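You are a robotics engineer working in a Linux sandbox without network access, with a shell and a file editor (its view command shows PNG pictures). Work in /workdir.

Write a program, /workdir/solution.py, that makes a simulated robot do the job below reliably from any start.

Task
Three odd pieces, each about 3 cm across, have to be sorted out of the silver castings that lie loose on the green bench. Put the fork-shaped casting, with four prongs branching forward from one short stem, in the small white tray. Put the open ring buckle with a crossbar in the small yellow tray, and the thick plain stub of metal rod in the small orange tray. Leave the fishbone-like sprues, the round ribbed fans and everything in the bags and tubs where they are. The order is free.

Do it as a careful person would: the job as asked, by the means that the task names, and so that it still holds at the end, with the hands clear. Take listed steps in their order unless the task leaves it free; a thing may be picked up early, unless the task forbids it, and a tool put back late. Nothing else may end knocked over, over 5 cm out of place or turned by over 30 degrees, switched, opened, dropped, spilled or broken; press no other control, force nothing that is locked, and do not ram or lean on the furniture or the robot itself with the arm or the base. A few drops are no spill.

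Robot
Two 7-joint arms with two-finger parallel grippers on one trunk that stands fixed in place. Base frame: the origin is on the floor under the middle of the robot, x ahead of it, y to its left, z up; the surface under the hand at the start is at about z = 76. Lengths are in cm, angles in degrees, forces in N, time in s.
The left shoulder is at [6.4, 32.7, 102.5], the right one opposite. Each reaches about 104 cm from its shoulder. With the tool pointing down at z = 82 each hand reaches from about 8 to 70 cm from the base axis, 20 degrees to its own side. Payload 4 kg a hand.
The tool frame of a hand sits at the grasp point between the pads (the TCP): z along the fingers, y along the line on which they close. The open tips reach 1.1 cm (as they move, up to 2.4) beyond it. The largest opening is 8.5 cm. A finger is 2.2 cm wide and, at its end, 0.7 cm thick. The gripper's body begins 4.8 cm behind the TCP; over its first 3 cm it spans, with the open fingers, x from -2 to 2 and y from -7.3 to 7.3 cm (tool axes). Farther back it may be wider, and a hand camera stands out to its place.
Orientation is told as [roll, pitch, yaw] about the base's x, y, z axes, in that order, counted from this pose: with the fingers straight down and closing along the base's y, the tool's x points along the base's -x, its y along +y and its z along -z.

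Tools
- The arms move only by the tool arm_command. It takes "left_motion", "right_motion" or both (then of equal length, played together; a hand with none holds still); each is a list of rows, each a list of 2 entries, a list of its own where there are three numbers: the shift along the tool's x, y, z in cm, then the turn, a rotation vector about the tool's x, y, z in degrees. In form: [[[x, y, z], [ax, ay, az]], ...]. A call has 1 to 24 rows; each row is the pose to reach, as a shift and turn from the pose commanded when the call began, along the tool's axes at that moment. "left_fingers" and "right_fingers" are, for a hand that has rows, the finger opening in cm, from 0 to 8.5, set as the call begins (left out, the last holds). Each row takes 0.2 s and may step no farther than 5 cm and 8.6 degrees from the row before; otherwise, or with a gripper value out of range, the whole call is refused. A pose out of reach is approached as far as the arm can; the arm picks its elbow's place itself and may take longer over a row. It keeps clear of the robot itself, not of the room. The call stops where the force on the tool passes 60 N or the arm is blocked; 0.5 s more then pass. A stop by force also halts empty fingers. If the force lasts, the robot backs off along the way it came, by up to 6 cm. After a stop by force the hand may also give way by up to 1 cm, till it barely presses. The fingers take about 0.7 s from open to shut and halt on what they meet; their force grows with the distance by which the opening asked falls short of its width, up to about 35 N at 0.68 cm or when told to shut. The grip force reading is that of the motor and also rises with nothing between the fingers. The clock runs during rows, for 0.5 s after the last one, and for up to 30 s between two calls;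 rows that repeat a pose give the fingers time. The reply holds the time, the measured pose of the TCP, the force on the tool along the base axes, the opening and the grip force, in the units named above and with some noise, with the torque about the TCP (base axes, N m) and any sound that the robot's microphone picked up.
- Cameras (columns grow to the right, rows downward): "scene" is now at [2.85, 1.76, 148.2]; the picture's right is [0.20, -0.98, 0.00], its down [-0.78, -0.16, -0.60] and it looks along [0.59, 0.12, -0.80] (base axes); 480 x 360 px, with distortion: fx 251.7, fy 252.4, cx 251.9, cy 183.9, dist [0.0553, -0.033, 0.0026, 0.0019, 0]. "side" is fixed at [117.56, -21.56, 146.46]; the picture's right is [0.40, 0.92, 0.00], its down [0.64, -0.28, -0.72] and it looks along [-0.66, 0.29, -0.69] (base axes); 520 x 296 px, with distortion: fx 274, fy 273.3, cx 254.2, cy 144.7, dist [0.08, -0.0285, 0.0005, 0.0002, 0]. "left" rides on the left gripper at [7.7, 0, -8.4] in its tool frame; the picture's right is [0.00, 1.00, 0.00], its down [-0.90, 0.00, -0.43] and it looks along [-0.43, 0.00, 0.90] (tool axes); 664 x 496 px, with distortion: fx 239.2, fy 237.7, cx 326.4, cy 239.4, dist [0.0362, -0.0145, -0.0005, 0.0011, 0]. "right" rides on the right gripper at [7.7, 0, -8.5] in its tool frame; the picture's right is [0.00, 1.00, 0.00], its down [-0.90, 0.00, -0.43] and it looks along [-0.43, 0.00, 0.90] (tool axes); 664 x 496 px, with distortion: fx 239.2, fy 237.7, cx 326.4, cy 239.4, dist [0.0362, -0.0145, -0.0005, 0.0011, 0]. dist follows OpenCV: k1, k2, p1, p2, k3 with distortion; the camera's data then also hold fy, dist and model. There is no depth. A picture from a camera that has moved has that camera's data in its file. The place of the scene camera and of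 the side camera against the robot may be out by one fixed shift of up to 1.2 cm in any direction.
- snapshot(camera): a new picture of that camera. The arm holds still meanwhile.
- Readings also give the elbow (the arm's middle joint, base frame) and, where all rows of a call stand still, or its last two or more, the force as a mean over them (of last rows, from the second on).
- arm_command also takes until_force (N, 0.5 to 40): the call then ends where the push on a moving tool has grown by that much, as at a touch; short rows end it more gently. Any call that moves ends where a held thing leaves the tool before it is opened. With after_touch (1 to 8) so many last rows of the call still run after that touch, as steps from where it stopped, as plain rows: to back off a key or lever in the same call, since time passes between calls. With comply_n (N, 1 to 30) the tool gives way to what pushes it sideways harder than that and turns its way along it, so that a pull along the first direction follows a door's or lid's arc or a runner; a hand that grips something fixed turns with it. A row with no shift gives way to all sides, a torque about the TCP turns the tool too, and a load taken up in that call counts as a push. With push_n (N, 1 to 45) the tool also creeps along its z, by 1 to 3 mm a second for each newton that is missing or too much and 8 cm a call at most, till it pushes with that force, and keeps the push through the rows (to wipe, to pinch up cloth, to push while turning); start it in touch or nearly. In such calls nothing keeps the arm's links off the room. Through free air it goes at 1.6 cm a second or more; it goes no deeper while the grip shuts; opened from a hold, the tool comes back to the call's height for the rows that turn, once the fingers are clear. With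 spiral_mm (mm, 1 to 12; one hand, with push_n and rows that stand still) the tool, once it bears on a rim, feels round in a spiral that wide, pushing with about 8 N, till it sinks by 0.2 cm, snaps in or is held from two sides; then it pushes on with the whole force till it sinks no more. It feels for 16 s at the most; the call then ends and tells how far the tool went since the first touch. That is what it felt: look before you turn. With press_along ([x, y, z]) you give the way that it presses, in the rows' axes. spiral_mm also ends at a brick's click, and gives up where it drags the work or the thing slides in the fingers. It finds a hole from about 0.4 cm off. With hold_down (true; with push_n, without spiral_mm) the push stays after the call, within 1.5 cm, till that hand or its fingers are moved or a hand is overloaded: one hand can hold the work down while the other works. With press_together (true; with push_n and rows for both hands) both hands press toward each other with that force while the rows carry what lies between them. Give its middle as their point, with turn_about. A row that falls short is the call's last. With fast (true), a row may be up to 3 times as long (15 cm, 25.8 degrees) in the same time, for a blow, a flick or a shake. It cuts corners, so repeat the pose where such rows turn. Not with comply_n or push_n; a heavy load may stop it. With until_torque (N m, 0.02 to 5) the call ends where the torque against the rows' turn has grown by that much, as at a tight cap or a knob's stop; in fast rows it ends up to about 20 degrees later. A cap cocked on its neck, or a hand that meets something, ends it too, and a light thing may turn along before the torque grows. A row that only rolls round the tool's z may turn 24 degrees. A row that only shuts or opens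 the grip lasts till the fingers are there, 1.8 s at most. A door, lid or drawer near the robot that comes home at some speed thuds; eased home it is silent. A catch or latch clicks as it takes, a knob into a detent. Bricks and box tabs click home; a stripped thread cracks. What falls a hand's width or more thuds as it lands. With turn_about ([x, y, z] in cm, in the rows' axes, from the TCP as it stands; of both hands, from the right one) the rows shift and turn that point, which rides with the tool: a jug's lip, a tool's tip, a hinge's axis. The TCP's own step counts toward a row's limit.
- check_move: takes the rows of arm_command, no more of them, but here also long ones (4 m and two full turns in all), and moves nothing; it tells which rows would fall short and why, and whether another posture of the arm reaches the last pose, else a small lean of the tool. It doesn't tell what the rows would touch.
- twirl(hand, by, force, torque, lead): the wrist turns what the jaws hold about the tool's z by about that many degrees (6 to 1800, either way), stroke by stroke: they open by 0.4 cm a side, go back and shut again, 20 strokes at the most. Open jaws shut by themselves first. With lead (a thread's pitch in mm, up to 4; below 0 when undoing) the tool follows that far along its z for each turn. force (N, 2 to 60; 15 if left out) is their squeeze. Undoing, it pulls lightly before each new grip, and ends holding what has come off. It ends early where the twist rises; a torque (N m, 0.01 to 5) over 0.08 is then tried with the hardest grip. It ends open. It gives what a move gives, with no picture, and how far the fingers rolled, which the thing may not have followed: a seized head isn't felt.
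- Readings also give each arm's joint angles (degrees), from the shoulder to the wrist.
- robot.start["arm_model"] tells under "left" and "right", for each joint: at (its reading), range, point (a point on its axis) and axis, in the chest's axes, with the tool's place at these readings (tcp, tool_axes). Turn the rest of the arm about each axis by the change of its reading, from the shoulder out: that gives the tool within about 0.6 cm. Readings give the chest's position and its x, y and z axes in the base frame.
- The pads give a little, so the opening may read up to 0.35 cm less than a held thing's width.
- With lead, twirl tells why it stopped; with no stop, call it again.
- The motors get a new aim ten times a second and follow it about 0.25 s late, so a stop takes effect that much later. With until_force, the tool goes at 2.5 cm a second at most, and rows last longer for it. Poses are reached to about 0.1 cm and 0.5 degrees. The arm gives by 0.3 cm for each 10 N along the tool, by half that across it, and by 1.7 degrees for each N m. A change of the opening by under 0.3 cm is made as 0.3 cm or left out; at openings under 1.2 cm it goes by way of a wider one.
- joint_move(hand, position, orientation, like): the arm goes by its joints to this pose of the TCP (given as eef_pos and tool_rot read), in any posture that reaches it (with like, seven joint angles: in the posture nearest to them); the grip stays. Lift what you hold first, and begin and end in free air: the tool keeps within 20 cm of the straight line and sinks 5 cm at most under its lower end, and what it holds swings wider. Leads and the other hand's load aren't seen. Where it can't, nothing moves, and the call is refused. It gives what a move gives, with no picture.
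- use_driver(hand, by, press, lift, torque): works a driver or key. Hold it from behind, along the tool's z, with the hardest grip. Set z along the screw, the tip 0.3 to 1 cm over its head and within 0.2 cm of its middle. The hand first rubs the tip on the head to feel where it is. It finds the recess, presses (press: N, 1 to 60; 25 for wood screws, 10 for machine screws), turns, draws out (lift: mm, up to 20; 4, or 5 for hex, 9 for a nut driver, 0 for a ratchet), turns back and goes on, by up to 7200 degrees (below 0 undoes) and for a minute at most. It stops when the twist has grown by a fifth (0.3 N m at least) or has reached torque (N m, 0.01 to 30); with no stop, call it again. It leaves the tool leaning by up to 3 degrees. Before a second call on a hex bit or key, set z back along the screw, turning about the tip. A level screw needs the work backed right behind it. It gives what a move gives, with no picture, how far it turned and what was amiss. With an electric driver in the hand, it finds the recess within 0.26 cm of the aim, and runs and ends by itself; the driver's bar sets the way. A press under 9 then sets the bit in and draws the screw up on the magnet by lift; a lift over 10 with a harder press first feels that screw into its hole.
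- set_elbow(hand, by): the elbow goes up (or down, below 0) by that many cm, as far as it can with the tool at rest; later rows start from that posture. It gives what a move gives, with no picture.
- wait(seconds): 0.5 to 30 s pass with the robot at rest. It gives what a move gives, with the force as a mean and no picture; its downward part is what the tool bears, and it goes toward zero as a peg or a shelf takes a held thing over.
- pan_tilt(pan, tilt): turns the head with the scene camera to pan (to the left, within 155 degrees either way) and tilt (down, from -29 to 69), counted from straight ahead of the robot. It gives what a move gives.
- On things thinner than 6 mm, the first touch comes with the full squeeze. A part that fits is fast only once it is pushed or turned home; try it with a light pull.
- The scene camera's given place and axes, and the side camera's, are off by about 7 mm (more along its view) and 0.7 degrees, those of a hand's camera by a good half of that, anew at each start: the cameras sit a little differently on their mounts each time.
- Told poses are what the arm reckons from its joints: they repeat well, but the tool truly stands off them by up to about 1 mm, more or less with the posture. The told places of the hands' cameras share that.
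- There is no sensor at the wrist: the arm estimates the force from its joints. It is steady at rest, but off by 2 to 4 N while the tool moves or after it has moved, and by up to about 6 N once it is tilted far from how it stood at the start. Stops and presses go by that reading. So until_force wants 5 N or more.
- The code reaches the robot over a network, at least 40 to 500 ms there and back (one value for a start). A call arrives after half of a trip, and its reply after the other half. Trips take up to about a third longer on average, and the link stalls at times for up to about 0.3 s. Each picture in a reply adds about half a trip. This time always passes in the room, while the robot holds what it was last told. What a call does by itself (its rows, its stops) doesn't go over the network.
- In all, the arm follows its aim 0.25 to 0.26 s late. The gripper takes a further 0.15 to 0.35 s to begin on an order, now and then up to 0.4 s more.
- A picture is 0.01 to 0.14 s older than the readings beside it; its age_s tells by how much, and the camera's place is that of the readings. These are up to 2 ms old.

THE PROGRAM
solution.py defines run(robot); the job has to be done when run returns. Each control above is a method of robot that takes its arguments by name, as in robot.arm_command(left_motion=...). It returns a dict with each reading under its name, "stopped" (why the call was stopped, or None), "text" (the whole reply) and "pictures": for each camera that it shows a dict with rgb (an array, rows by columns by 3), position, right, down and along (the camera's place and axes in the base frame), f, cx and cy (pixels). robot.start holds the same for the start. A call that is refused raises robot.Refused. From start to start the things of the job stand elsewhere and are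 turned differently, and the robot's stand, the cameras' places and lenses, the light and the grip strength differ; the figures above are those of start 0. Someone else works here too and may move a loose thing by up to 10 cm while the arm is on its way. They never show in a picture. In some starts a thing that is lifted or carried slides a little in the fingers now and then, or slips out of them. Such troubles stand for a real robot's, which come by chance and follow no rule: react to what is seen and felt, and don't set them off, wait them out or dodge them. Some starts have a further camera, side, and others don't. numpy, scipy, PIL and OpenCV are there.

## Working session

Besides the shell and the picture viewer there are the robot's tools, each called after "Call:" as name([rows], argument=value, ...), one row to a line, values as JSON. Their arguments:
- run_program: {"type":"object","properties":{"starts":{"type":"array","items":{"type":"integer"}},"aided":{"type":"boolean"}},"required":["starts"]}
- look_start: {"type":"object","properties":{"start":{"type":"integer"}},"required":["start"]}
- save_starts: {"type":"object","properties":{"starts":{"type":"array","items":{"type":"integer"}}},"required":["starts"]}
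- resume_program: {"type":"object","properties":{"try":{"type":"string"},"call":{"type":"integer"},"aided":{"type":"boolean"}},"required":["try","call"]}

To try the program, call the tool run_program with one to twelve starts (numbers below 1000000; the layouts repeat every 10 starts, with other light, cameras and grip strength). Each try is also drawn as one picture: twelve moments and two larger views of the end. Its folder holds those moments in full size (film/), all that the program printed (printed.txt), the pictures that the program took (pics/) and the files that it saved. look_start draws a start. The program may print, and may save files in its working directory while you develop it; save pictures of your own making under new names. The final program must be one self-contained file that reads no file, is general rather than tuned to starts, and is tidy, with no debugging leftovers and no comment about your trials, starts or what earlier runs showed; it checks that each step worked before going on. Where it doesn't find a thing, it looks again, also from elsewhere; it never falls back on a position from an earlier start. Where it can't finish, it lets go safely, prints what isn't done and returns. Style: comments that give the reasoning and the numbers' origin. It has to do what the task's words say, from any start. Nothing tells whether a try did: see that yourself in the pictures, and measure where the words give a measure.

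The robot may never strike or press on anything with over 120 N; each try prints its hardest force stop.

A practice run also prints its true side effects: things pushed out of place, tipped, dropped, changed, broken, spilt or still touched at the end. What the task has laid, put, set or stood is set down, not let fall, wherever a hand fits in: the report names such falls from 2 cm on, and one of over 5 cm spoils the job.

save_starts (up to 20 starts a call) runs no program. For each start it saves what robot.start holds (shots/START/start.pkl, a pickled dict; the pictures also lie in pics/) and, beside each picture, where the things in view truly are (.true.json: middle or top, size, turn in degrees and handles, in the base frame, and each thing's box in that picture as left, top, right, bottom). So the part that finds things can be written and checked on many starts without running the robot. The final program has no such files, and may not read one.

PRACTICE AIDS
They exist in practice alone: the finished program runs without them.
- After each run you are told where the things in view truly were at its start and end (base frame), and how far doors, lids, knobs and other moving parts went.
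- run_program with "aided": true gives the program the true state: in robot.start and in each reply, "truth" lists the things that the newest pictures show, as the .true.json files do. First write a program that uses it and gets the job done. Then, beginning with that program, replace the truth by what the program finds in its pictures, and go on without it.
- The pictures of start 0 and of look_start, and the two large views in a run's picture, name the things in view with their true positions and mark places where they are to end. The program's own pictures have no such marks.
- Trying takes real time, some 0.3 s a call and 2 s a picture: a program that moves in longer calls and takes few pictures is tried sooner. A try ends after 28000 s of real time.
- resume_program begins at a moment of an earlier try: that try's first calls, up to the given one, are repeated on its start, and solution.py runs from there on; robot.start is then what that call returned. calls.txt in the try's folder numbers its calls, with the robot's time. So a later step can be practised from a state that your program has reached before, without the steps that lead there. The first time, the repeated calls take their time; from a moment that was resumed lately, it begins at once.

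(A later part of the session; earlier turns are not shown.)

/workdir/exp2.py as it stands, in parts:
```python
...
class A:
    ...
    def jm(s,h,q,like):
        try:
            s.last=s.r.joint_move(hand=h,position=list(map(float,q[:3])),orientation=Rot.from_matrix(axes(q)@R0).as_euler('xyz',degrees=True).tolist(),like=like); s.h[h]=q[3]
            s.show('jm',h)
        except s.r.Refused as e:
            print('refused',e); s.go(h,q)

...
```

Call:
run_program(starts=[20,21,22,23,24,25,26,27,28,29], aided=true)

```text
start 20: the program ran to its end; ended at 38 s after 20 calls; force stops 0; side effects: none; picture: runs/006_start20/film.png
truly, at the start (base frame, cm): four-prong sprue middle [72.4, 15.4, 76.2], turned 174.0 degrees; sorting tray middle [47.0, 22.7, 77.6], turned 114.0 degrees; runner stub middle [75.5, 13.5, 76.3], turned -87.0 degrees; sorting tray middle [84.0, -8.0, 77.6], turned 0.0 degrees; ring buckle middle [74.3, 3.2, 76.2], turned -94.0 degrees; sorting tray middle [84.4, 6.9, 77.6], turned -174.0 degrees; short hoop sprue middle [50.8, -16.5, 77.4], turned -51.0 degrees; hoop sprue middle [53.3, -12.6, 77.7], turned -30.0 degrees; long stud sprue middle [51.7, -11.2, 77.7], turned -162.0 degrees; hoop sprue middle [50.7, -14.1, 77.1], turned -97.0 degrees; hoop sprue middle [52.6, -16.3, 76.7], turned -39.0 degrees; hoop sprue middle [53.5, -18.7, 76.5], turned -14.0 degrees; hoop sprue middle [49.5, -18.4, 76.5], turned -126.0 degrees; long stud sprue middle [50.7, -14.2, 76.5], turned 111.0 degrees; bud sprue middle [55.4, -12.5, 76.9], turned 92.0 degrees; long stud sprue middle [57.7, -17.0, 76.9], turned 74.0 degrees
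truly, at the end (base frame, cm): four-prong sprue middle [72.4, 15.4, 76.2], turned 174.0 degrees; sorting tray middle [47.0, 22.7, 77.6], turned 114.0 degrees; runner stub middle [75.5, 13.5, 76.3], turned -87.0 degrees; sorting tray middle [84.0, -8.0, 77.6], turned 0.0 degrees; ring buckle middle [74.3, 3.2, 76.2], turned -94.0 degrees; sorting tray middle [84.4, 6.9, 77.6], turned -174.0 degrees; small fan pendant middle [65.9, 10.3, 76.2], turned -26.0 degrees; hoop sprue middle [66.1, 5.2, 76.4], turned -144.0 degrees; short hoop sprue middle [66.0, 3.3, 76.8], turned -33.0 degrees; small fan pendant middle [62.5, 12.1, 76.2], turned 176.0 degrees; small fan pendant middle [61.6, 3.8, 76.8], turned -49.0 degrees; small fan pendant middle [60.7, 7.2, 76.2], turned 48.0 degrees; short hoop sprue middle [64.8, 2.3, 76.2], turned -58.0 degrees; short hoop sprue middle [59.8, 2.5, 77.0], turned -99.0 degrees; short hoop sprue middle [62.7, 0.2, 76.9], turned -28.0 degrees; short hoop sprue middle [64.6, -0.2, 76.6], turned 176.0 degrees
[ 0.1 -0.  -0.   0.1  0.3] [83.3, 25.5, 41.3, 100.4, 2.3, 42.0, -48.7]
[-0.1  0.   0.   0.2 -0.1] [41.0, 34.2, 28.2, 82.1, -9.7, 43.7, -14.6]
[ 0.  -0.  -0.1 -0.3 -0.1] [-18.5, 49.6, -23.3, 53.2, -6.0, 60.1, 52.9]
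[-0.  -0.1  0.1  0.1 -0.1] [17.2, 35.5, -27.8, 65.4, 16.1, 82.6, 47.3]
[-0.   0.1 -0.   0.1  0.2] [13.1, 0.4, -15.7, 123.5, 20.2, 35.2, -43.2]
[ 0.1  0.   0.2 -0.  -0.3] [-25.9, 15.7, 10.0, 98.4, -29.0, 71.1, 106.4]
[-0.  -0.1 -0.2 -0.1 -0.4] [-10.8, 46.0, 10.2, 53.5, -35.8, 69.8, 71.6]
[-0.   0.1  0.1 -0.2  0.2] [47.0, 39.7, 40.7, 76.6, -22.9, 47.9, -6.7]
real 78 in calls 78 calls 21

start 21: the program ran to its end; ended at 37 s after 20 calls; force stops 0; side effects: none; picture: runs/006_start21/film.png
truly, at the start (base frame, cm): four-prong sprue middle [69.7, -8.4, 76.2], turned -168.0 degrees; sorting tray middle [39.9, 20.7, 77.6], turned -66.0 degrees; runner stub middle [73.6, 13.1, 76.3], turned 95.0 degrees; sorting tray middle [79.0, -8.0, 77.6], turned 0.0 degrees; ring buckle middle [69.5, 4.9, 76.2], turned 175.0 degrees; sorting tray middle [81.0, 6.0, 77.6], turned -90.0 degrees; large fan pendant middle [58.4, 33.5, 79.1], turned -88.0 degrees; long stud sprue middle [57.2, -27.7, 78.3], turned 116.0 degrees; short hoop sprue middle [45.8, -16.5, 77.4], turned -51.0 degrees; hoop sprue middle [48.5, -18.7, 76.5], turned -14.0 degrees; long stud sprue middle [52.7, -17.0, 76.9], turned 74.0 degrees; large fan pendant middle [58.8, 33.7, 78.7], turned 63.0 degrees; long stud sprue middle [57.2, -28.6, 78.0], turned 163.0 degrees; hoop sprue middle [47.6, -16.3, 76.7], turned -39.0 degrees; large fan pendant middle [58.5, 33.9, 78.4], turned 41.0 degrees; large fan pendant middle [50.8, 38.2, 78.0], turned 80.0 degrees
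truly, at the end (base frame, cm): four-prong sprue middle [69.7, -8.4, 76.2], turned -168.0 degrees; sorting tray middle [39.9, 20.7, 77.6], turned -66.0 degrees; runner stub middle [73.6, 13.1, 76.3], turned 95.0 degrees; sorting tray middle [79.0, -8.0, 77.6], turned 0.0 degrees; ring buckle middle [69.5, 4.9, 76.2], turned 175.0 degrees; sorting tray middle [81.0, 6.0, 77.6], turned -90.0 degrees; small fan pendant middle [60.9, 10.3, 76.2], turned -26.0 degrees; hoop sprue middle [61.1, 5.2, 76.4], turned -144.0 degrees; short hoop sprue middle [61.0, 3.3, 76.8], turned -33.0 degrees; short hoop sprue middle [71.2, 22.2, 77.4], turned -40.0 degrees; small fan pendant middle [57.5, 12.1, 76.2], turned 176.0 degrees; short hoop sprue middle [70.5, 22.4, 77.1], turned 106.0 degrees; short hoop sprue middle [59.8, 2.3, 76.2], turned -58.0 degrees; small fan pendant middle [56.6, 3.8, 76.8], turned -49.0 degrees; short hoop sprue middle [70.0, 22.1, 76.4], turned -160.0 degrees; hoop sprue middle [61.4, -2.0, 77.1], turned 177.0 degrees
[ 0.  -0.1  0.1 -0.3  0. ] [83.1, 25.5, 41.2, 100.0, 2.3, 42.6, -49.1]
[ 0.1  0.1 -0.   0.1 -0.1] [40.7, 34.4, 27.9, 81.8, -9.9, 43.6, -14.5]
[ 0.   0.1  0.1  0.3 -0.2] [-19.1, 50.0, -25.4, 52.5, -3.9, 60.6, 52.0]
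[ 0.1 -0.  -0.   0.1 -0.2] [18.2, 35.7, -25.6, 64.7, 14.7, 82.9, 48.5]
[ 0.   0.1 -0.  -0.1  0.5] [15.6, 0.4, -13.4, 123.8, 20.9, 34.8, -43.9]
[-0.1  0.   0.1  0.3 -0.4] [-22.7, 15.7, 14.3, 98.7, -29.9, 71.8, 107.3]
[ 0.1  0.1  0.1  0.  -0.2] [-9.7, 46.1, 13.5, 52.9, -38.3, 71.0, 72.4]
[ 0.  -0.1 -0.   0.2  0.4] [48.7, 40.5, 43.8, 76.9, -25.8, 48.1, -5.2]
real 83 in calls 83 calls 21

start 22: the program ran to its end; ended at 38 s after 20 calls; force stops 0; side effects: none; picture: runs/006_start22/film.png
truly, at the start (base frame, cm): four-prong sprue middle [64.4, 0.3, 76.2], turned 89.0 degrees; sorting tray middle [36.7, 12.1, 77.6], turned -119.0 degrees; runner stub middle [64.0, -13.7, 76.3], turned 109.0 degrees; sorting tray middle [74.0, -18.0, 77.6], turned 0.0 degrees; ring buckle middle [68.6, -1.4, 76.2], turned 113.0 degrees; sorting tray middle [76.0, -4.0, 77.6], turned -90.0 degrees; large fan pendant middle [53.4, 23.5, 79.1], turned -88.0 degrees; large fan pendant middle [53.8, 23.7, 78.7], turned 63.0 degrees; large fan pendant middle [53.5, 23.9, 78.4], turned 41.0 degrees; large fan pendant middle [53.2, 23.6, 78.0], turned 131.0 degrees; large fan pendant middle [57.3, 26.0, 80.2], turned 123.0 degrees; large fan pendant middle [45.8, 28.2, 78.0], turned 80.0 degrees; large fan pendant middle [53.5, 23.8, 77.6], turned -84.0 degrees; large fan pendant middle [53.4, 23.6, 77.3], turned 103.0 degrees; large fan pendant middle [45.9, 28.3, 77.7], turned -128.0 degrees; large fan pendant middle [45.9, 28.1, 77.3], turned -91.0 degrees
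truly, at the end (base frame, cm): four-prong sprue middle [64.4, 0.3, 76.2], turned 89.0 degrees; sorting tray middle [36.7, 12.1, 77.6], turned -119.0 degrees; runner stub middle [64.0, -13.7, 76.3], turned 109.0 degrees; sorting tray middle [74.0, -18.0, 77.6], turned 0.0 degrees; ring buckle middle [68.6, -1.4, 76.2], turned 113.0 degrees; sorting tray middle [76.0, -4.0, 77.6], turned -90.0 degrees; short hoop sprue middle [66.2, 12.2, 77.4], turned -40.0 degrees; short hoop sprue middle [65.5, 12.4, 77.1], turned 106.0 degrees; short hoop sprue middle [65.0, 13.0, 76.8], turned -34.0 degrees; long hoop sprue middle [70.2, 12.8, 76.5], turned -152.0 degrees; short hoop sprue middle [65.0, 12.1, 76.4], turned -160.0 degrees; hoop sprue middle [62.2, 14.1, 77.2], turned 121.0 degrees; hoop sprue middle [60.9, 14.0, 77.4], turned -147.0 degrees; short hoop sprue middle [63.3, 13.6, 76.2], turned -120.0 degrees; long hoop sprue middle [71.1, 16.5, 76.6], turned -155.0 degrees; hoop sprue middle [60.8, 13.5, 76.6], turned -46.0 degrees
[ 0.  -0.1  0.  -0.4 -0.2] [82.9, 25.7, 40.9, 99.7, 2.3, 43.2, -49.2]
[ 0.   0.2  0.   0.5 -0.1] [40.4, 34.2, 27.4, 81.9, -9.9, 43.4, -14.0]
[0.  0.1 0.2 0.  0.2] [-22.5, 51.2, -34.7, 53.5, 4.9, 59.4, 47.4]
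[-0.   0.1 -0.1 -0.1 -0.2] [19.4, 34.7, -22.8, 66.0, 13.2, 81.6, 49.7]
[-0.  -0.   0.   0.2  0. ] [18.4, 0.6, -10.8, 123.2, 20.5, 35.8, -43.9]
[ 0.  -0.   0.1  0.1 -0.2] [-20.0, 15.9, 17.8, 98.6, -31.0, 72.3, 108.4]
[ 0.   0.   0.  -0.2 -0.1] [-8.5, 46.0, 16.1, 53.8, -40.5, 71.1, 73.8]
[ 0.  -0.1  0.1  0.1  0. ] [49.4, 41.3, 46.0, 76.2, -27.8, 49.7, -4.0]
real 80 in calls 80 calls 21

start 23: the program ran to its end; ended at 38 s after 20 calls; force stops 0; side effects: none; picture: runs/006_start23/film.png
truly, at the start (base frame, cm): four-prong sprue middle [72.5, 9.2, 76.2], turned -79.0 degrees; sorting tray middle [42.3, 17.8, 77.6], turned 11.0 degrees; runner stub middle [70.6, 0.2, 76.3], turned -18.0 degrees; sorting tray middle [79.0, -13.0, 77.6], turned 0.0 degrees; ring buckle middle [69.6, -4.3, 76.2], turned -171.0 degrees; sorting tray middle [81.0, 1.0, 77.6], turned -90.0 degrees; short hoop sprue middle [45.8, -21.5, 77.4], turned -51.0 degrees; hoop sprue middle [48.3, -17.6, 77.7], turned -30.0 degrees; hoop sprue middle [47.6, -21.3, 76.7], turned -39.0 degrees; long stud sprue middle [52.7, -22.0, 76.9], turned 74.0 degrees; hoop sprue middle [48.5, -23.7, 76.5], turned -14.0 degrees; hoop sprue middle [45.7, -19.1, 77.1], turned -97.0 degrees; long stud sprue middle [46.7, -16.2, 77.7], turned -162.0 degrees; short hoop sprue middle [51.4, -21.0, 76.5], turned 25.0 degrees; hoop sprue middle [44.5, -23.4, 76.5], turned -126.0 degrees; bud sprue middle [50.4, -17.5, 76.9], turned 92.0 degrees
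truly, at the end (base frame, cm): four-prong sprue middle [72.5, 9.2, 76.2], turned -79.0 degrees; sorting tray middle [42.3, 17.8, 77.6], turned 11.0 degrees; runner stub middle [70.6, 0.2, 76.3], turned -18.0 degrees; sorting tray middle [79.0, -13.0, 77.6], turned 0.0 degrees; ring buckle middle [69.6, -4.3, 76.2], turned -171.0 degrees; sorting tray middle [81.0, 1.0, 77.6], turned -90.0 degrees; short hoop sprue middle [71.2, 17.2, 77.4], turned -40.0 degrees; short hoop sprue middle [70.5, 17.4, 77.1], turned 106.0 degrees; hoop sprue middle [65.9, 19.0, 77.4], turned -147.0 degrees; hoop sprue middle [67.1, 19.0, 77.2], turned 121.0 degrees; short hoop sprue middle [70.0, 18.0, 76.8], turned -34.0 degrees; short hoop sprue middle [70.0, 17.1, 76.4], turned -160.0 degrees; hoop sprue middle [65.8, 18.5, 76.6], turned -46.0 degrees; small fan pendant middle [60.9, 5.3, 76.2], turned -26.0 degrees; short hoop sprue middle [68.3, 18.6, 76.2], turned -120.0 degrees; hoop sprue middle [64.8, 18.9, 76.2], turned 175.0 degrees
[-0.   0.  -0.   0.   0.4] [83.6, 25.6, 41.5, 100.4, 2.5, 42.1, -49.2]
[ 0.   0.  -0.1 -0.1 -0.4] [40.5, 34.4, 27.8, 81.7, -10.0, 43.9, -14.4]
[-0.   0.1  0.2  0.3 -0.1] [-18.5, 49.4, -23.7, 53.2, -5.5, 60.1, 52.8]
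[ 0.   0.1 -0.1 -0.  -0.3] [22.7, 33.9, -16.3, 65.9, 9.4, 81.4, 52.3]
[ 0.1 -0.1 -0.  -0.1 -0.2] [24.3, 0.7, -5.1, 123.0, 20.4, 36.1, -43.7]
[-0.1  0.1 -0.  -0.   0.6] [-17.3, 16.1, 22.3, 99.4, -33.0, 72.9, 111.0]
[-0.   0.1 -0.1 -0.1 -0.4] [-7.0, 46.1, 19.5, 54.1, -42.8, 71.9, 74.6]
[-0.  -0.1  0.1  0.   0. ] [51.0, 42.1, 49.3, 76.7, -31.3, 50.3, -1.5]
real 71 in calls 71 calls 21

start 24: the program ran to its end; ended at 44 s after 20 calls; force stops 0; side effects: none; picture: runs/006_start24/film.png
truly, at the start (base frame, cm): four-prong sprue middle [75.2, 3.4, 76.2], turned -5.0 degrees; sorting tray middle [46.8, 8.2, 77.6], turned 166.0 degrees; runner stub middle [73.5, -10.7, 76.3], turned 117.0 degrees; sorting tray middle [84.0, -18.0, 77.6], turned 0.0 degrees; ring buckle middle [74.3, -18.0, 76.2], turned 152.0 degrees; sorting tray middle [84.1, -2.6, 77.6], turned 71.0 degrees; short hoop sprue middle [50.8, -26.5, 77.4], turned -51.0 degrees; hoop sprue middle [50.7, -24.1, 77.1], turned -97.0 degrees; hoop sprue middle [53.3, -22.6, 77.7], turned -30.0 degrees; hoop sprue middle [49.5, -28.4, 76.5], turned -126.0 degrees; long stud sprue middle [51.7, -21.2, 77.7], turned -162.0 degrees; short hoop sprue middle [48.3, -27.7, 76.2], turned -120.0 degrees; hoop sprue middle [52.6, -26.3, 76.7], turned -39.0 degrees; short hoop sprue middle [48.7, -23.1, 76.6], turned 12.0 degrees; long stud sprue middle [50.7, -24.2, 76.5], turned 111.0 degrees; hoop sprue middle [53.5, -28.7, 76.5], turned -14.0 degrees
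truly, at the end (base frame, cm): four-prong sprue middle [75.2, 3.4, 76.2], turned -5.0 degrees; sorting tray middle [46.8, 8.2, 77.6], turned 166.0 degrees; runner stub middle [73.5, -10.7, 76.3], turned 117.0 degrees; sorting tray middle [84.0, -18.0, 77.6], turned 0.0 degrees; ring buckle middle [74.3, -18.0, 76.2], turned 152.0 degrees; sorting tray middle [84.1, -2.6, 77.6], turned 71.0 degrees; hoop sprue middle [70.9, 14.0, 77.4], turned -147.0 degrees; hoop sprue middle [72.2, 14.1, 77.2], turned 121.0 degrees; hoop sprue middle [70.8, 13.5, 76.6], turned -46.0 degrees; hoop sprue middle [69.8, 13.9, 76.2], turned 175.0 degrees; short hoop sprue middle [76.2, 12.2, 77.4], turned -40.0 degrees; short hoop sprue middle [75.5, 12.4, 77.1], turned 106.0 degrees; short hoop sprue middle [75.0, 13.0, 76.8], turned -34.0 degrees; short hoop sprue middle [73.3, 13.6, 76.2], turned -120.0 degrees; short hoop sprue middle [75.0, 12.1, 76.4], turned -160.0 degrees; large fan pendant middle [63.4, 23.5, 79.1], turned -88.0 degrees
[ 0.  -0.   0.1  0.  -0. ] [83.3, 25.7, 41.3, 99.7, 2.3, 43.1, -48.9]
[ 0.  -0.1 -0.2  0.1 -0.3] [40.2, 34.3, 27.7, 82.2, -10.4, 43.3, -13.7]
[-0.1  0.2  0.2  0.2  0.2] [-18.9, 49.5, -24.3, 53.3, -5.6, 60.0, 53.0]
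[ 0.1  0.  -0.2  0.1 -0.4] [19.5, 35.2, -23.0, 65.2, 13.4, 82.4, 49.3]
[-0.1  0.  -0.1  0.1  0.2] [17.8, 0.5, -11.3, 123.6, 20.7, 35.2, -43.9]
[ 0.  -0.   0.1 -0.1 -0.2] [-19.3, 16.0, 18.6, 98.7, -31.3, 72.3, 108.9]
[ 0.  -0.   0.   0.  -0.1] [-8.3, 46.2, 16.9, 53.6, -41.3, 71.7, 73.8]
[0.1 0.1 0.  0.3 0.4] [50.2, 41.5, 47.4, 76.8, -29.2, 49.2, -3.0]
real 89 in calls 89 calls 21

start 25: the program ran to its end; ended at 37 s after 20 calls; force stops 0; side effects: none; picture: runs/006_start25/film.png
truly, at the start (base frame, cm): four-prong sprue middle [67.7, 4.9, 76.2], turned -7.0 degrees; sorting tray middle [42.0, 13.2, 77.6], turned -102.0 degrees; runner stub middle [67.3, -4.0, 76.3], turned -92.0 degrees; sorting tray middle [79.0, -18.0, 77.6], turned 0.0 degrees; ring buckle middle [70.0, -12.0, 76.2], turned -90.0 degrees; sorting tray middle [77.7, -2.5, 77.6], turned -116.0 degrees; short hoop sprue middle [45.8, -26.5, 77.4], turned -51.0 degrees; hoop sprue middle [48.3, -22.6, 77.7], turned -30.0 degrees; long stud sprue middle [46.7, -21.2, 77.7], turned -162.0 degrees; hoop sprue middle [45.7, -24.1, 77.1], turned -97.0 degrees; hoop sprue middle [47.6, -26.3, 76.7], turned -39.0 degrees; hoop sprue middle [48.5, -28.7, 76.5], turned -14.0 degrees; hoop sprue middle [44.5, -28.4, 76.5], turned -126.0 degrees; long stud sprue middle [52.7, -27.0, 76.9], turned 74.0 degrees; bud sprue middle [50.4, -22.5, 76.9], turned 92.0 degrees; long stud sprue middle [45.7, -24.2, 76.5], turned 111.0 degrees
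truly, at the end (base frame, cm): four-prong sprue middle [67.7, 4.9, 76.2], turned -7.0 degrees; sorting tray middle [42.0, 13.2, 77.6], turned -102.0 degrees; runner stub middle [67.3, -4.0, 76.3], turned -92.0 degrees; sorting tray middle [79.0, -18.0, 77.6], turned 0.0 degrees; ring buckle middle [70.0, -12.0, 76.2], turned -90.0 degrees; sorting tray middle [77.7, -2.5, 77.6], turned -116.0 degrees; short hoop sprue middle [71.2, 12.2, 77.4], turned -40.0 degrees; hoop sprue middle [65.9, 14.0, 77.4], turned -147.0 degrees; short hoop sprue middle [70.5, 12.4, 77.1], turned 106.0 degrees; hoop sprue middle [67.1, 14.0, 77.2], turned 121.0 degrees; short hoop sprue middle [70.0, 13.0, 76.8], turned -34.0 degrees; short hoop sprue middle [70.0, 12.1, 76.4], turned -160.0 degrees; hoop sprue middle [65.8, 13.5, 76.6], turned -46.0 degrees; short hoop sprue middle [68.3, 13.6, 76.2], turned -120.0 degrees; hoop sprue middle [64.8, 13.9, 76.2], turned 175.0 degrees; long hoop sprue middle [75.2, 12.8, 76.5], turned -152.0 degrees
[ 0.1 -0.   0.1 -0.2  0.1] [83.2, 25.9, 41.3, 99.5, 2.3, 43.1, -49.1]
[-0.1 -0.  -0.2  0.  -0.3] [40.6, 34.3, 27.8, 82.3, -10.0, 43.4, -14.4]
[0.  0.1 0.  0.  0.2] [-18.8, 49.7, -24.0, 53.2, -5.8, 60.0, 52.9]
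[ 0.2  0.  -0.1  0.1 -0.2] [18.6, 35.5, -24.5, 64.9, 14.1, 82.6, 49.0]
[-0.  -0.  -0.   0.   0.4] [16.7, 0.4, -12.6, 123.6, 21.2, 35.2, -44.3]
[-0.1  0.1 -0.   0.3 -0.3] [-21.7, 15.9, 15.8, 98.8, -30.5, 71.8, 108.0]
[-0.   0.   0.2 -0.1  0. ] [-9.4, 45.9, 14.4, 53.4, -39.3, 71.1, 73.0]
[ 0.1  0.  -0.   0.   0.1] [48.7, 41.0, 44.8, 76.3, -27.0, 49.0, -4.2]
real 83 in calls 83 calls 21

start 26: the program ran to its end; ended at 41 s after 20 calls; force stops 0; side effects: none; picture: runs/006_start26/film.png
truly, at the start (base frame, cm): four-prong sprue middle [62.4, 4.9, 76.2], turned -161.0 degrees; sorting tray middle [41.8, 15.6, 77.6], turned -179.0 degrees; runner stub middle [63.0, -1.0, 76.3], turned -90.0 degrees; sorting tray middle [74.0, -13.0, 77.6], turned 0.0 degrees; ring buckle middle [68.6, -5.7, 76.2], turned -143.0 degrees; sorting tray middle [74.2, 3.7, 77.6], turned 7.0 degrees; large fan pendant middle [53.4, 28.5, 79.1], turned -88.0 degrees; large fan pendant middle [53.8, 28.7, 78.7], turned 63.0 degrees; large fan pendant middle [57.3, 31.0, 80.2], turned 123.0 degrees; hoop sprue middle [60.9, 19.0, 77.4], turned -147.0 degrees; large fan pendant middle [53.5, 28.9, 78.4], turned 41.0 degrees; large fan pendant middle [53.2, 28.6, 78.0], turned 131.0 degrees; hoop sprue middle [62.2, 19.1, 77.2], turned 121.0 degrees; hoop sprue middle [60.8, 18.5, 76.6], turned -46.0 degrees; large fan pendant middle [53.5, 28.8, 77.6], turned -84.0 degrees; hoop sprue middle [59.8, 18.9, 76.2], turned 175.0 degrees
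truly, at the end (base frame, cm): four-prong sprue middle [62.4, 4.9, 76.2], turned -161.0 degrees; sorting tray middle [41.8, 15.6, 77.6], turned -179.0 degrees; runner stub middle [63.0, -1.0, 76.3], turned -90.0 degrees; sorting tray middle [74.0, -13.0, 77.6], turned 0.0 degrees; ring buckle middle [68.6, -5.7, 76.2], turned -143.0 degrees; sorting tray middle [74.2, 3.7, 77.6], turned 7.0 degrees; short hoop sprue middle [66.2, 17.2, 77.4], turned -40.0 degrees; short hoop sprue middle [65.5, 17.4, 77.1], turned 106.0 degrees; short hoop sprue middle [65.0, 18.0, 76.8], turned -34.0 degrees; short hoop sprue middle [65.0, 17.1, 76.4], turned -160.0 degrees; long hoop sprue middle [70.2, 17.8, 76.5], turned -152.0 degrees; hoop sprue middle [62.2, 19.1, 77.2], turned 121.0 degrees; hoop sprue middle [60.9, 19.0, 77.4], turned -147.0 degrees; short hoop sprue middle [63.3, 18.6, 76.2], turned -120.0 degrees; hoop sprue middle [60.8, 18.5, 76.6], turned -46.0 degrees; long hoop sprue middle [71.1, 21.5, 76.6], turned -155.0 degrees
[ 0.  -0.   0.1  0.  -0.1] [83.0, 25.7, 41.1, 99.6, 2.3, 43.2, -48.8]
[ 0.  -0.  -0.1  0.2 -0.2] [40.6, 34.3, 27.9, 82.0, -10.0, 43.5, -14.1]
[-0.1  0.2  0.   0.4  0.4] [-19.0, 49.7, -24.3, 53.2, -5.9, 60.1, 53.5]
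[0.2 0.2 0.  0.3 0.2] [20.7, 34.5, -19.4, 65.3, 10.8, 81.9, 51.2]
[-0.  -0.1  0.  -0.1  0.3] [21.9, 0.5, -7.9, 123.4, 21.7, 35.8, -45.2]
[ 0.  -0.1  0.   0.1  0. ] [-16.5, 16.2, 22.3, 98.8, -32.3, 73.1, 109.7]
[ 0.  -0.  -0.1 -0.1 -0.4] [-6.5, 46.3, 20.7, 53.9, -43.7, 72.3, 74.9]
[0.  0.2 0.1 0.2 0.2] [51.0, 42.1, 49.8, 77.0, -31.9, 50.1, -0.9]
real 74 in calls 74 calls 21

start 27: the program ran to its end; ended at 37 s after 20 calls; force stops 0; side effects: none; picture: runs/006_start27/film.png
truly, at the start (base frame, cm): four-prong sprue middle [63.4, 10.4, 76.2], turned -161.0 degrees; sorting tray middle [41.2, 15.9, 77.6], turned -6.0 degrees; runner stub middle [62.8, 0.0, 76.3], turned 83.0 degrees; sorting tray middle [74.0, -13.0, 77.6], turned 0.0 degrees; ring buckle middle [67.2, 8.7, 76.2], turned 69.0 degrees; sorting tray middle [73.8, 0.0, 77.6], turned 169.0 degrees; stud sprue middle [47.2, -13.9, 77.6], turned 101.0 degrees; bud sprue middle [49.2, -17.9, 77.2], turned 149.0 degrees; short hoop sprue middle [48.9, -13.3, 77.1], turned 4.0 degrees; small fan pendant middle [51.9, -11.7, 77.2], turned 43.0 degrees; small fan pendant middle [53.2, -18.4, 76.7], turned 153.0 degrees; hoop sprue middle [47.7, -16.3, 76.9], turned -177.0 degrees; hoop sprue middle [51.0, -19.0, 76.6], turned -138.0 degrees; short hoop sprue middle [51.9, -14.3, 76.6], turned -149.0 degrees; medium fan pendant middle [55.0, -10.6, 77.3], turned 81.0 degrees; hoop sprue middle [43.3, -17.6, 77.7], turned -30.0 degrees
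truly, at the end (base frame, cm): four-prong sprue middle [63.4, 10.4, 76.2], turned -161.0 degrees; sorting tray middle [41.2, 15.9, 77.6], turned -6.0 degrees; runner stub middle [62.8, 0.0, 76.3], turned 83.0 degrees; sorting tray middle [74.0, -13.0, 77.6], turned 0.0 degrees; ring buckle middle [67.2, 8.7, 76.2], turned 69.0 degrees; sorting tray middle [73.8, 0.0, 77.6], turned 169.0 degrees; short hoop sprue middle [66.2, 17.2, 77.4], turned -40.0 degrees; short hoop sprue middle [65.5, 17.4, 77.1], turned 106.0 degrees; short hoop sprue middle [65.0, 18.0, 76.8], turned -34.0 degrees; short hoop sprue middle [65.0, 17.1, 76.4], turned -160.0 degrees; long hoop sprue middle [70.2, 17.8, 76.5], turned -152.0 degrees; hoop sprue middle [62.1, 19.0, 77.2], turned 121.0 degrees; hoop sprue middle [60.9, 19.0, 77.4], turned -147.0 degrees; short hoop sprue middle [63.3, 18.6, 76.2], turned -120.0 degrees; hoop sprue middle [60.8, 18.5, 76.6], turned -46.0 degrees; long hoop sprue middle [71.1, 21.5, 76.6], turned -155.0 degrees
[-0.   0.  -0.  -0.3  0.2] [83.6, 25.7, 41.6, 100.1, 2.1, 42.3, -49.2]
[-0.   0.1 -0.  -0.1 -0.2] [40.7, 34.3, 28.1, 81.9, -10.2, 43.7, -14.4]
[ 0.1 -0.1  0.1  0.3 -0.1] [-18.5, 49.9, -23.5, 52.3, -5.8, 60.8, 53.2]
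[ 0.1 -0.   0.1  0.1 -0.1] [19.1, 34.9, -23.7, 65.4, 13.6, 82.2, 49.1]
[-0.1 -0.   0.1  0.   0.1] [17.0, 0.3, -12.0, 123.5, 20.1, 35.4, -43.1]
[-0.   0.1  0.   0.1 -0.3] [-21.3, 16.0, 16.3, 98.6, -30.5, 72.1, 108.1]
[ 0.1 -0.1  0.  -0.1  0. ] [-9.1, 45.9, 14.7, 53.8, -39.6, 70.7, 73.3]
[ 0.1  0.2  0.  -0.1  0.3] [48.8, 40.8, 44.6, 76.8, -26.5, 48.5, -4.3]
real 75 in calls 75 calls 21

start 28: the program ran to its end; ended at 40 s after 20 calls; force stops 0; side effects: none; picture: runs/006_start28/film.png
truly, at the start (base frame, cm): sorting tray middle [47.7, 15.3, 77.6], turned -84.0 degrees; runner stub middle [79.5, 9.3, 76.3], turned -92.0 degrees; sorting tray middle [84.0, -13.0, 77.6], turned 0.0 degrees; ring buckle middle [84.9, 9.5, 76.2], turned 55.0 degrees; sorting tray middle [85.9, -1.9, 77.6], turned -176.0 degrees; short hoop sprue middle [50.8, -21.5, 77.4], turned -51.0 degrees; hoop sprue middle [53.3, -17.6, 77.7], turned -30.0 degrees; hoop sprue middle [50.7, -19.1, 77.1], turned -97.0 degrees; long stud sprue middle [51.7, -16.2, 77.7], turned -162.0 degrees; hoop sprue middle [52.6, -21.3, 76.7], turned -39.0 degrees; hoop sprue middle [49.5, -23.4, 76.5], turned -126.0 degrees; hoop sprue middle [53.5, -23.7, 76.5], turned -14.0 degrees; short hoop sprue middle [48.7, -18.1, 76.6], turned 12.0 degrees; long stud sprue middle [50.7, -19.2, 76.5], turned 111.0 degrees; short hoop sprue middle [48.3, -22.7, 76.2], turned -120.0 degrees; bud sprue middle [55.4, -17.5, 76.9], turned 92.0 degrees
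truly, at the end (base frame, cm): four-prong sprue middle [73.1, -2.2, 76.2], turned -108.0 degrees; sorting tray middle [47.7, 15.3, 77.6], turned -84.0 degrees; runner stub middle [79.5, 9.3, 76.3], turned -92.0 degrees; sorting tray middle [84.0, -13.0, 77.6], turned 0.0 degrees; ring buckle middle [84.9, 9.5, 76.2], turned 55.0 degrees; sorting tray middle [85.9, -1.9, 77.6], turned -176.0 degrees; small fan pendant middle [65.9, 5.3, 76.2], turned -26.0 degrees; hoop sprue middle [70.9, 19.0, 77.4], turned -147.0 degrees; small fan pendant middle [62.5, 7.1, 76.2], turned 176.0 degrees; hoop sprue middle [72.1, 19.0, 77.2], turned 121.0 degrees; hoop sprue middle [70.8, 18.5, 76.6], turned -46.0 degrees; short hoop sprue middle [76.2, 17.2, 77.4], turned -40.0 degrees; short hoop sprue middle [75.5, 17.4, 77.1], turned 106.0 degrees; hoop sprue middle [69.8, 18.9, 76.2], turned 175.0 degrees; short hoop sprue middle [75.0, 18.0, 76.8], turned -34.0 degrees; short hoop sprue middle [75.0, 17.1, 76.4], turned -160.0 degrees
[-0.   0.  -0.  -0.2  0.2] [83.6, 25.7, 41.7, 100.2, 2.1, 42.4, -48.9]
[ 0.   0.1 -0.1  0.4 -0.2] [40.7, 34.4, 28.0, 81.9, -10.0, 43.6, -14.1]
[-0.1 -0.   0.1 -0.4  0.1] [-22.6, 51.4, -34.5, 53.2, 4.5, 59.9, 47.4]
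[ 0.1  0.1  0.1  0.2 -0.1] [17.8, 35.3, -26.0, 65.4, 14.9, 82.5, 48.4]
[-0.   0.  -0.1  0.2  0.2] [15.4, 0.6, -13.8, 123.6, 20.9, 35.2, -44.2]
[ 0.1 -0.   0.1 -0.2 -0.3] [-23.1, 15.8, 13.5, 98.4, -29.8, 71.6, 107.4]
[ 0.  -0.1  0.  -0.2  0.1] [-10.0, 46.1, 12.7, 53.2, -38.3, 70.9, 72.7]
[ 0.2 -0.  -0.1  0.2  0. ] [48.5, 41.0, 43.9, 76.0, -25.4, 49.0, -5.7]
real 87 in calls 87 calls 21

start 29: the program ran to its end; ended at 40 s after 20 calls; force stops 0; side effects: none; picture: runs/006_start29/film.png
truly, at the start (base frame, cm): four-prong sprue middle [76.1, 9.4, 76.2], turned 47.0 degrees; sorting tray middle [46.6, 14.1, 77.6], turned -95.0 degrees; runner stub middle [78.2, 6.7, 76.3], turned 4.0 degrees; sorting tray middle [84.0, -13.0, 77.6], turned 0.0 degrees; ring buckle middle [72.7, 0.4, 76.2], turned -103.0 degrees; sorting tray middle [86.0, 1.0, 77.6], turned -90.0 degrees; hoop sprue middle [53.3, -17.6, 77.7], turned -30.0 degrees; long stud sprue middle [51.7, -16.2, 77.7], turned -162.0 degrees; short hoop sprue middle [50.8, -21.5, 77.4], turned -51.0 degrees; hoop sprue middle [50.7, -19.1, 77.1], turned -97.0 degrees; stud sprue middle [57.2, -13.9, 77.6], turned 101.0 degrees; bud sprue middle [55.4, -17.5, 76.9], turned 92.0 degrees; hoop sprue middle [52.6, -21.3, 76.7], turned -39.0 degrees; hoop sprue middle [53.3, -15.9, 76.6], turned 112.0 degrees; short hoop sprue middle [48.7, -18.1, 76.6], turned 12.0 degrees; long stud sprue middle [50.7, -19.2, 76.5], turned 111.0 degrees
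truly, at the end (base frame, cm): four-prong sprue middle [76.1, 9.4, 76.2], turned 47.0 degrees; sorting tray middle [46.6, 14.1, 77.6], turned -95.0 degrees; runner stub middle [78.2, 6.7, 76.3], turned 4.0 degrees; sorting tray middle [84.0, -13.0, 77.6], turned 0.0 degrees; ring buckle middle [72.7, 0.4, 76.2], turned -103.0 degrees; sorting tray middle [86.0, 1.0, 77.6], turned -90.0 degrees; small fan pendant middle [65.9, 5.3, 76.2], turned -26.0 degrees; small fan pendant middle [62.5, 7.1, 76.2], turned 176.0 degrees; hoop sprue middle [70.9, 19.0, 77.4], turned -147.0 degrees; hoop sprue middle [72.1, 19.0, 77.2], turned 121.0 degrees; hoop sprue middle [70.8, 18.5, 76.6], turned -46.0 degrees; short hoop sprue middle [76.2, 17.2, 77.4], turned -40.0 degrees; short hoop sprue middle [75.5, 17.4, 77.1], turned 106.0 degrees; hoop sprue middle [69.8, 18.9, 76.2], turned 175.0 degrees; short hoop sprue middle [75.0, 18.0, 76.8], turned -34.0 degrees; hoop sprue middle [66.1, 0.2, 76.4], turned -144.0 degrees
[ 0.1 -0.1  0.  -0.2  0.3] [83.3, 25.6, 41.3, 100.2, 2.7, 42.4, -49.5]
[-0.   0.1 -0.1  0.1 -0.2] [41.4, 34.5, 29.1, 82.0, -10.9, 43.6, -13.7]
[0.1 0.1 0.  0.1 0. ] [-18.7, 49.8, -24.0, 52.7, -5.5, 60.4, 52.9]
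[-0.  -0.1 -0.  -0.  -0.4] [22.2, 34.3, -17.8, 65.4, 10.4, 81.9, 51.4]
[-0.   0.  -0.1  0.   0. ] [22.6, 0.4, -6.4, 123.7, 20.3, 35.3, -43.4]
[-0.   0.   0.1  0.1  0.4] [-18.9, 16.0, 19.8, 99.1, -32.1, 72.5, 109.7]
[ 0.  -0.  -0.2 -0.1 -0.4] [-7.7, 46.3, 17.9, 53.7, -41.6, 71.6, 74.1]
[ 0.1  0.1  0.  -0.1  0.2] [50.4, 41.7, 48.2, 76.7, -30.3, 49.8, -1.8]
real 79 in calls 79 calls 21
```

```bash
mkdir -p /workdir/src; cd /workdir; cat > data.py <<'E'
import pickle,glob,numpy as np
NAMES={'four-prong sprue':'fork','ring buckle':'ring','runner stub':'stub'}
def truth_of(tl,T=None):
    T={} if T is None else T
    for t in tl:
        if t['name'] in NAMES: T[NAMES[t['name']]]=np.r_[t['centre'],t['yaw'],t.get('tilt',0)]
        if t['name']=='sorting tray':
            c=t['centre']; k='white' if c[0]<60 else ('orange' if abs(t['yaw'])<1e-6 else 'yellow')
            T[k]=np.r_[c,t['yaw']]
    return T
def load(folder):
    L=pickle.load(open(folder+'/log.pkl','rb')); out=[]; T={}; last=L[0][2]
    for h in('left','right'): out.append((h,last['pictures'][h],last[h+'_grip_width']))
    truth_of(last.get('truth',[]),T)
    for n,kw,r,t in L[1:]:
        if n=='snapshot':
            h=kw['camera']; out.append((h,r['pictures'][h],last[h+'_grip_width'])); truth_of(r.get('truth',[]),T)
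        elif 'time_s' in r: last=r
    return out,T,L
E
cat > src/a_model.py <<'E'
"""Sort three odd castings into three trays.

The hand cameras survey the bench and are calibrated from their own pictures.
The pieces are found by their shapes, the trays by colour and outline, and the
free space by where bare bench shows through.  Each piece is then pinched at the
fingertips, carried low over bare bench, set down in its tray and looked at again.

Units: cm, degrees, N.  A hand's pose is (x, y, z, heading, pitch): heading is the
azimuth of its camera's side, pitch the lean of the fingers toward the heading.
"""
import itertools
from dataclasses import dataclass

import cv2
import numpy as np
from scipy import ndimage, optimize
from scipy.spatial.transform import Rotation

# ---------------------------------------------------------------- the robot

BENCH = 76.0                                # height of the bench top, as told
SHOULDER = {"left": np.array([6.0, 33.0, 102.5]), "right": np.array([6.0, -33.0, 102.5])}
WRIST = 31.0                                # wrist centre behind the TCP (arm model)
REACH = 71.5                                # shoulder to wrist, 2 cm short of a straight arm
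TOOL_AT_ZERO = np.diag([-1.0, 1.0, -1.0])   # tool axes at roll = pitch = yaw = 0
CAMERA_IN_TOOL = np.array([7.7, 0.0, -8.45])
CAMERA_AXES_IN_TOOL = np.array([[0.0, 1.0, 0.0], [-0.903, 0.0, -0.43], [-0.43, 0.0, 0.903]]).T
PAD = 1.1                                   # half the width of a finger
OPEN = 8.5


def tool_axes(pose):
    """Tool axes (as columns) of one pose or of an array of poses."""
    pose = np.asarray(pose, float)
    angles = pose[..., 3:5].reshape(-1, 2) * [1, -1]
    axes = Rotation.from_euler("ZY", angles, degrees=True).as_matrix() * [1, -1, -1]
    return axes.reshape(pose.shape[:-1] + (3, 3))


def in_base(pose, points):
    """Points given in the tool frame, in the base frame, for one pose or many."""
    pose = np.asarray(pose, float)
    return points @ np.swapaxes(tool_axes(pose), -1, -2) + pose[..., None, :3]


def turned(xy, degrees):
    c, s = np.cos(np.radians(degrees)), np.sin(np.radians(degrees))
    return np.asarray(xy, float) @ np.array([[c, s], [-s, c]])


def wrapped(degrees, period=360):
    return (degrees + period / 2) % period - period / 2


def fingertip(opening):
    """How far the tips reach beyond the TCP.  They swing on 5.75 cm links, which
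    gives the told 1.1 cm when open and 2.4 cm when shut."""
    return np.sqrt(5.75 ** 2 - (opening / 2 - 0.57) ** 2) - 3.3


def gripper_boxes(opening):
    """The hand as boxes (low corner, high corner) in the tool frame; the pads come first."""
    tip, half = fingertip(opening), opening / 2
    left = [((-PAD, half, tip - 3.8), (PAD, half + 0.75, tip)),
            ((-PAD, half + 0.7, tip - 5.5), (PAD, half + 1.4, tip - 1.6)),
            ((-1.4, half, -5.5), (1.4, half + 3.2, tip - 3.9)),
            ((-2.0, 0.0, -7.8), (2.0, 7.3, -4.8))]
    boxes = []
    for low, high in left:
        boxes += [(low, high), ((low[0], -high[1], low[2]), (high[0], -low[1], high[2]))]
    boxes += [((-4.2, -4.2, -14.0), (4.2, 4.2, -7.8)),       # body
              ((4.0, -2.5, -12.0), (10.3, 2.5, -7.3))]       # camera
    return np.array(boxes)


def box_points(low, high, spacing):
    """Points on the faces of a box."""
    counts = [int(np.ceil((b - a) / spacing)) + 1 for a, b in zip(low, high)]
    points = np.array(list(itertools.product(*map(np.linspace, low, high, counts))))
    return points[(np.isclose(points, low) | np.isclose(points, high)).any(axis=1)]


# ---------------------------------------------------------------- pictures

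class View:
    """A picture of a hand camera with its geometry."""

    def __init__(self, hand, picture, opening):
        self.hand = hand
        self.rgb = np.ascontiguousarray(picture["rgb"], np.uint8)
        self.lens = np.array([[picture["f"], 0, picture["cx"]],
                              [0, picture.get("fy", picture["f"]), picture["cy"]], [0, 0, 1]])
        self.dist = np.array(picture.get("dist", [0] * 5), float)
        u, _, v = np.linalg.svd(np.array([picture[k] for k in ("right", "down", "along")], float).T)
        self.told = np.array(picture["position"], float), u @ v
        self.correct(np.zeros(6))
        self.open = ~self.hand_mask(opening)

    def correct(self, error):
        """Apply the mount's error: a shift and a turn in the camera's own axes."""
        position, axes = self.told
        self.position = position + axes @ error[:3]
        self.axes = axes @ Rotation.from_rotvec(error[3:], degrees=True).as_matrix()

    def pixel(self, local):
        depth = np.maximum(local[..., 2], 1e-3)
        x, y = local[..., 0] / depth, local[..., 1] / depth
        r2 = np.minimum(x * x + y * y, 4)       # past the picture's corner the polynomial folds back
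        k1, k2, p1, p2, k3 = self.dist
        gain = 1 + r2 * (k1 + r2 * (k2 + r2 * k3))
        u = x * gain + 2 * p1 * x * y + p2 * (r2 + 2 * x * x)
        v = y * gain + 2 * p2 * x * y + p1 * (r2 + 2 * y * y)
        return np.stack([u, v], -1) * np.diag(self.lens)[:2] + self.lens[:2, 2]

    def project(self, points):
        return self.pixel((points - self.position) @ self.axes)

    def hand_mask(self, opening):
        """The pixels that the hand itself may cover, with 3 mm for the mount's error."""
        mask = np.zeros(self.rgb.shape[:2], np.uint8)
        for low, high in gripper_boxes(opening)[:-2]:
            local = (box_points(low - 0.3, high + 0.3, 2.0) - CAMERA_IN_TOOL) @ CAMERA_AXES_IN_TOOL
            cv2.fillConvexPoly(mask, cv2.convexHull(self.pixel(local).astype(np.int32)), 1)
        return mask > 0

    def sample(self, image, points):
        """The image's values where an array of points appears; zero outside the picture."""
        uv = np.clip(self.project(points), -9, 9999).astype(np.float32)
        rows = uv.reshape(uv.shape[0], -1, 2)
        values = cv2.remap(image.astype(np.float32), rows[..., 0], rows[..., 1], cv2.INTER_LINEAR)
        return values.reshape(uv.shape[:-1] + image.shape[2:])


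def plane(centre, half, step, z):
    """A level grid of points round a centre; axis 0 runs along x, axis 1 along y."""
    nx, ny = np.round(np.broadcast_to(half, 2) / step).astype(int)
    x, y = np.meshgrid(np.arange(-nx, nx + 1) * step, np.arange(-ny, ny + 1) * step, indexing="ij")
    return np.stack([x + centre[0], y + centre[1], np.full(x.shape, float(z))], -1)
E
cat > t2.py <<'E'
exec(open('src/a_model.py').read())
from data import *
P,T,L=load('runs/004_start3')
ims=[]
for h,p,w in [P[1],P[3],P[9],P[10],P[12],P[13]]:
    v=View(h,p,w); im=v.rgb.copy(); im[~v.open,0]=160; ims.append(im); print(w)
cv2.imwrite('view/a.png',np.vstack([np.hstack(ims[:3]),np.hstack(ims[3:])])[...,::-1])
print(fingertip(8.5),fingertip(0),fingertip(2.4))
E
python3 t2.py
```

```text
8.53
8.53
1.88
1.88
0.0
0.0
1.1181557238286661 2.4216780755299405 2.4153827518373605
```

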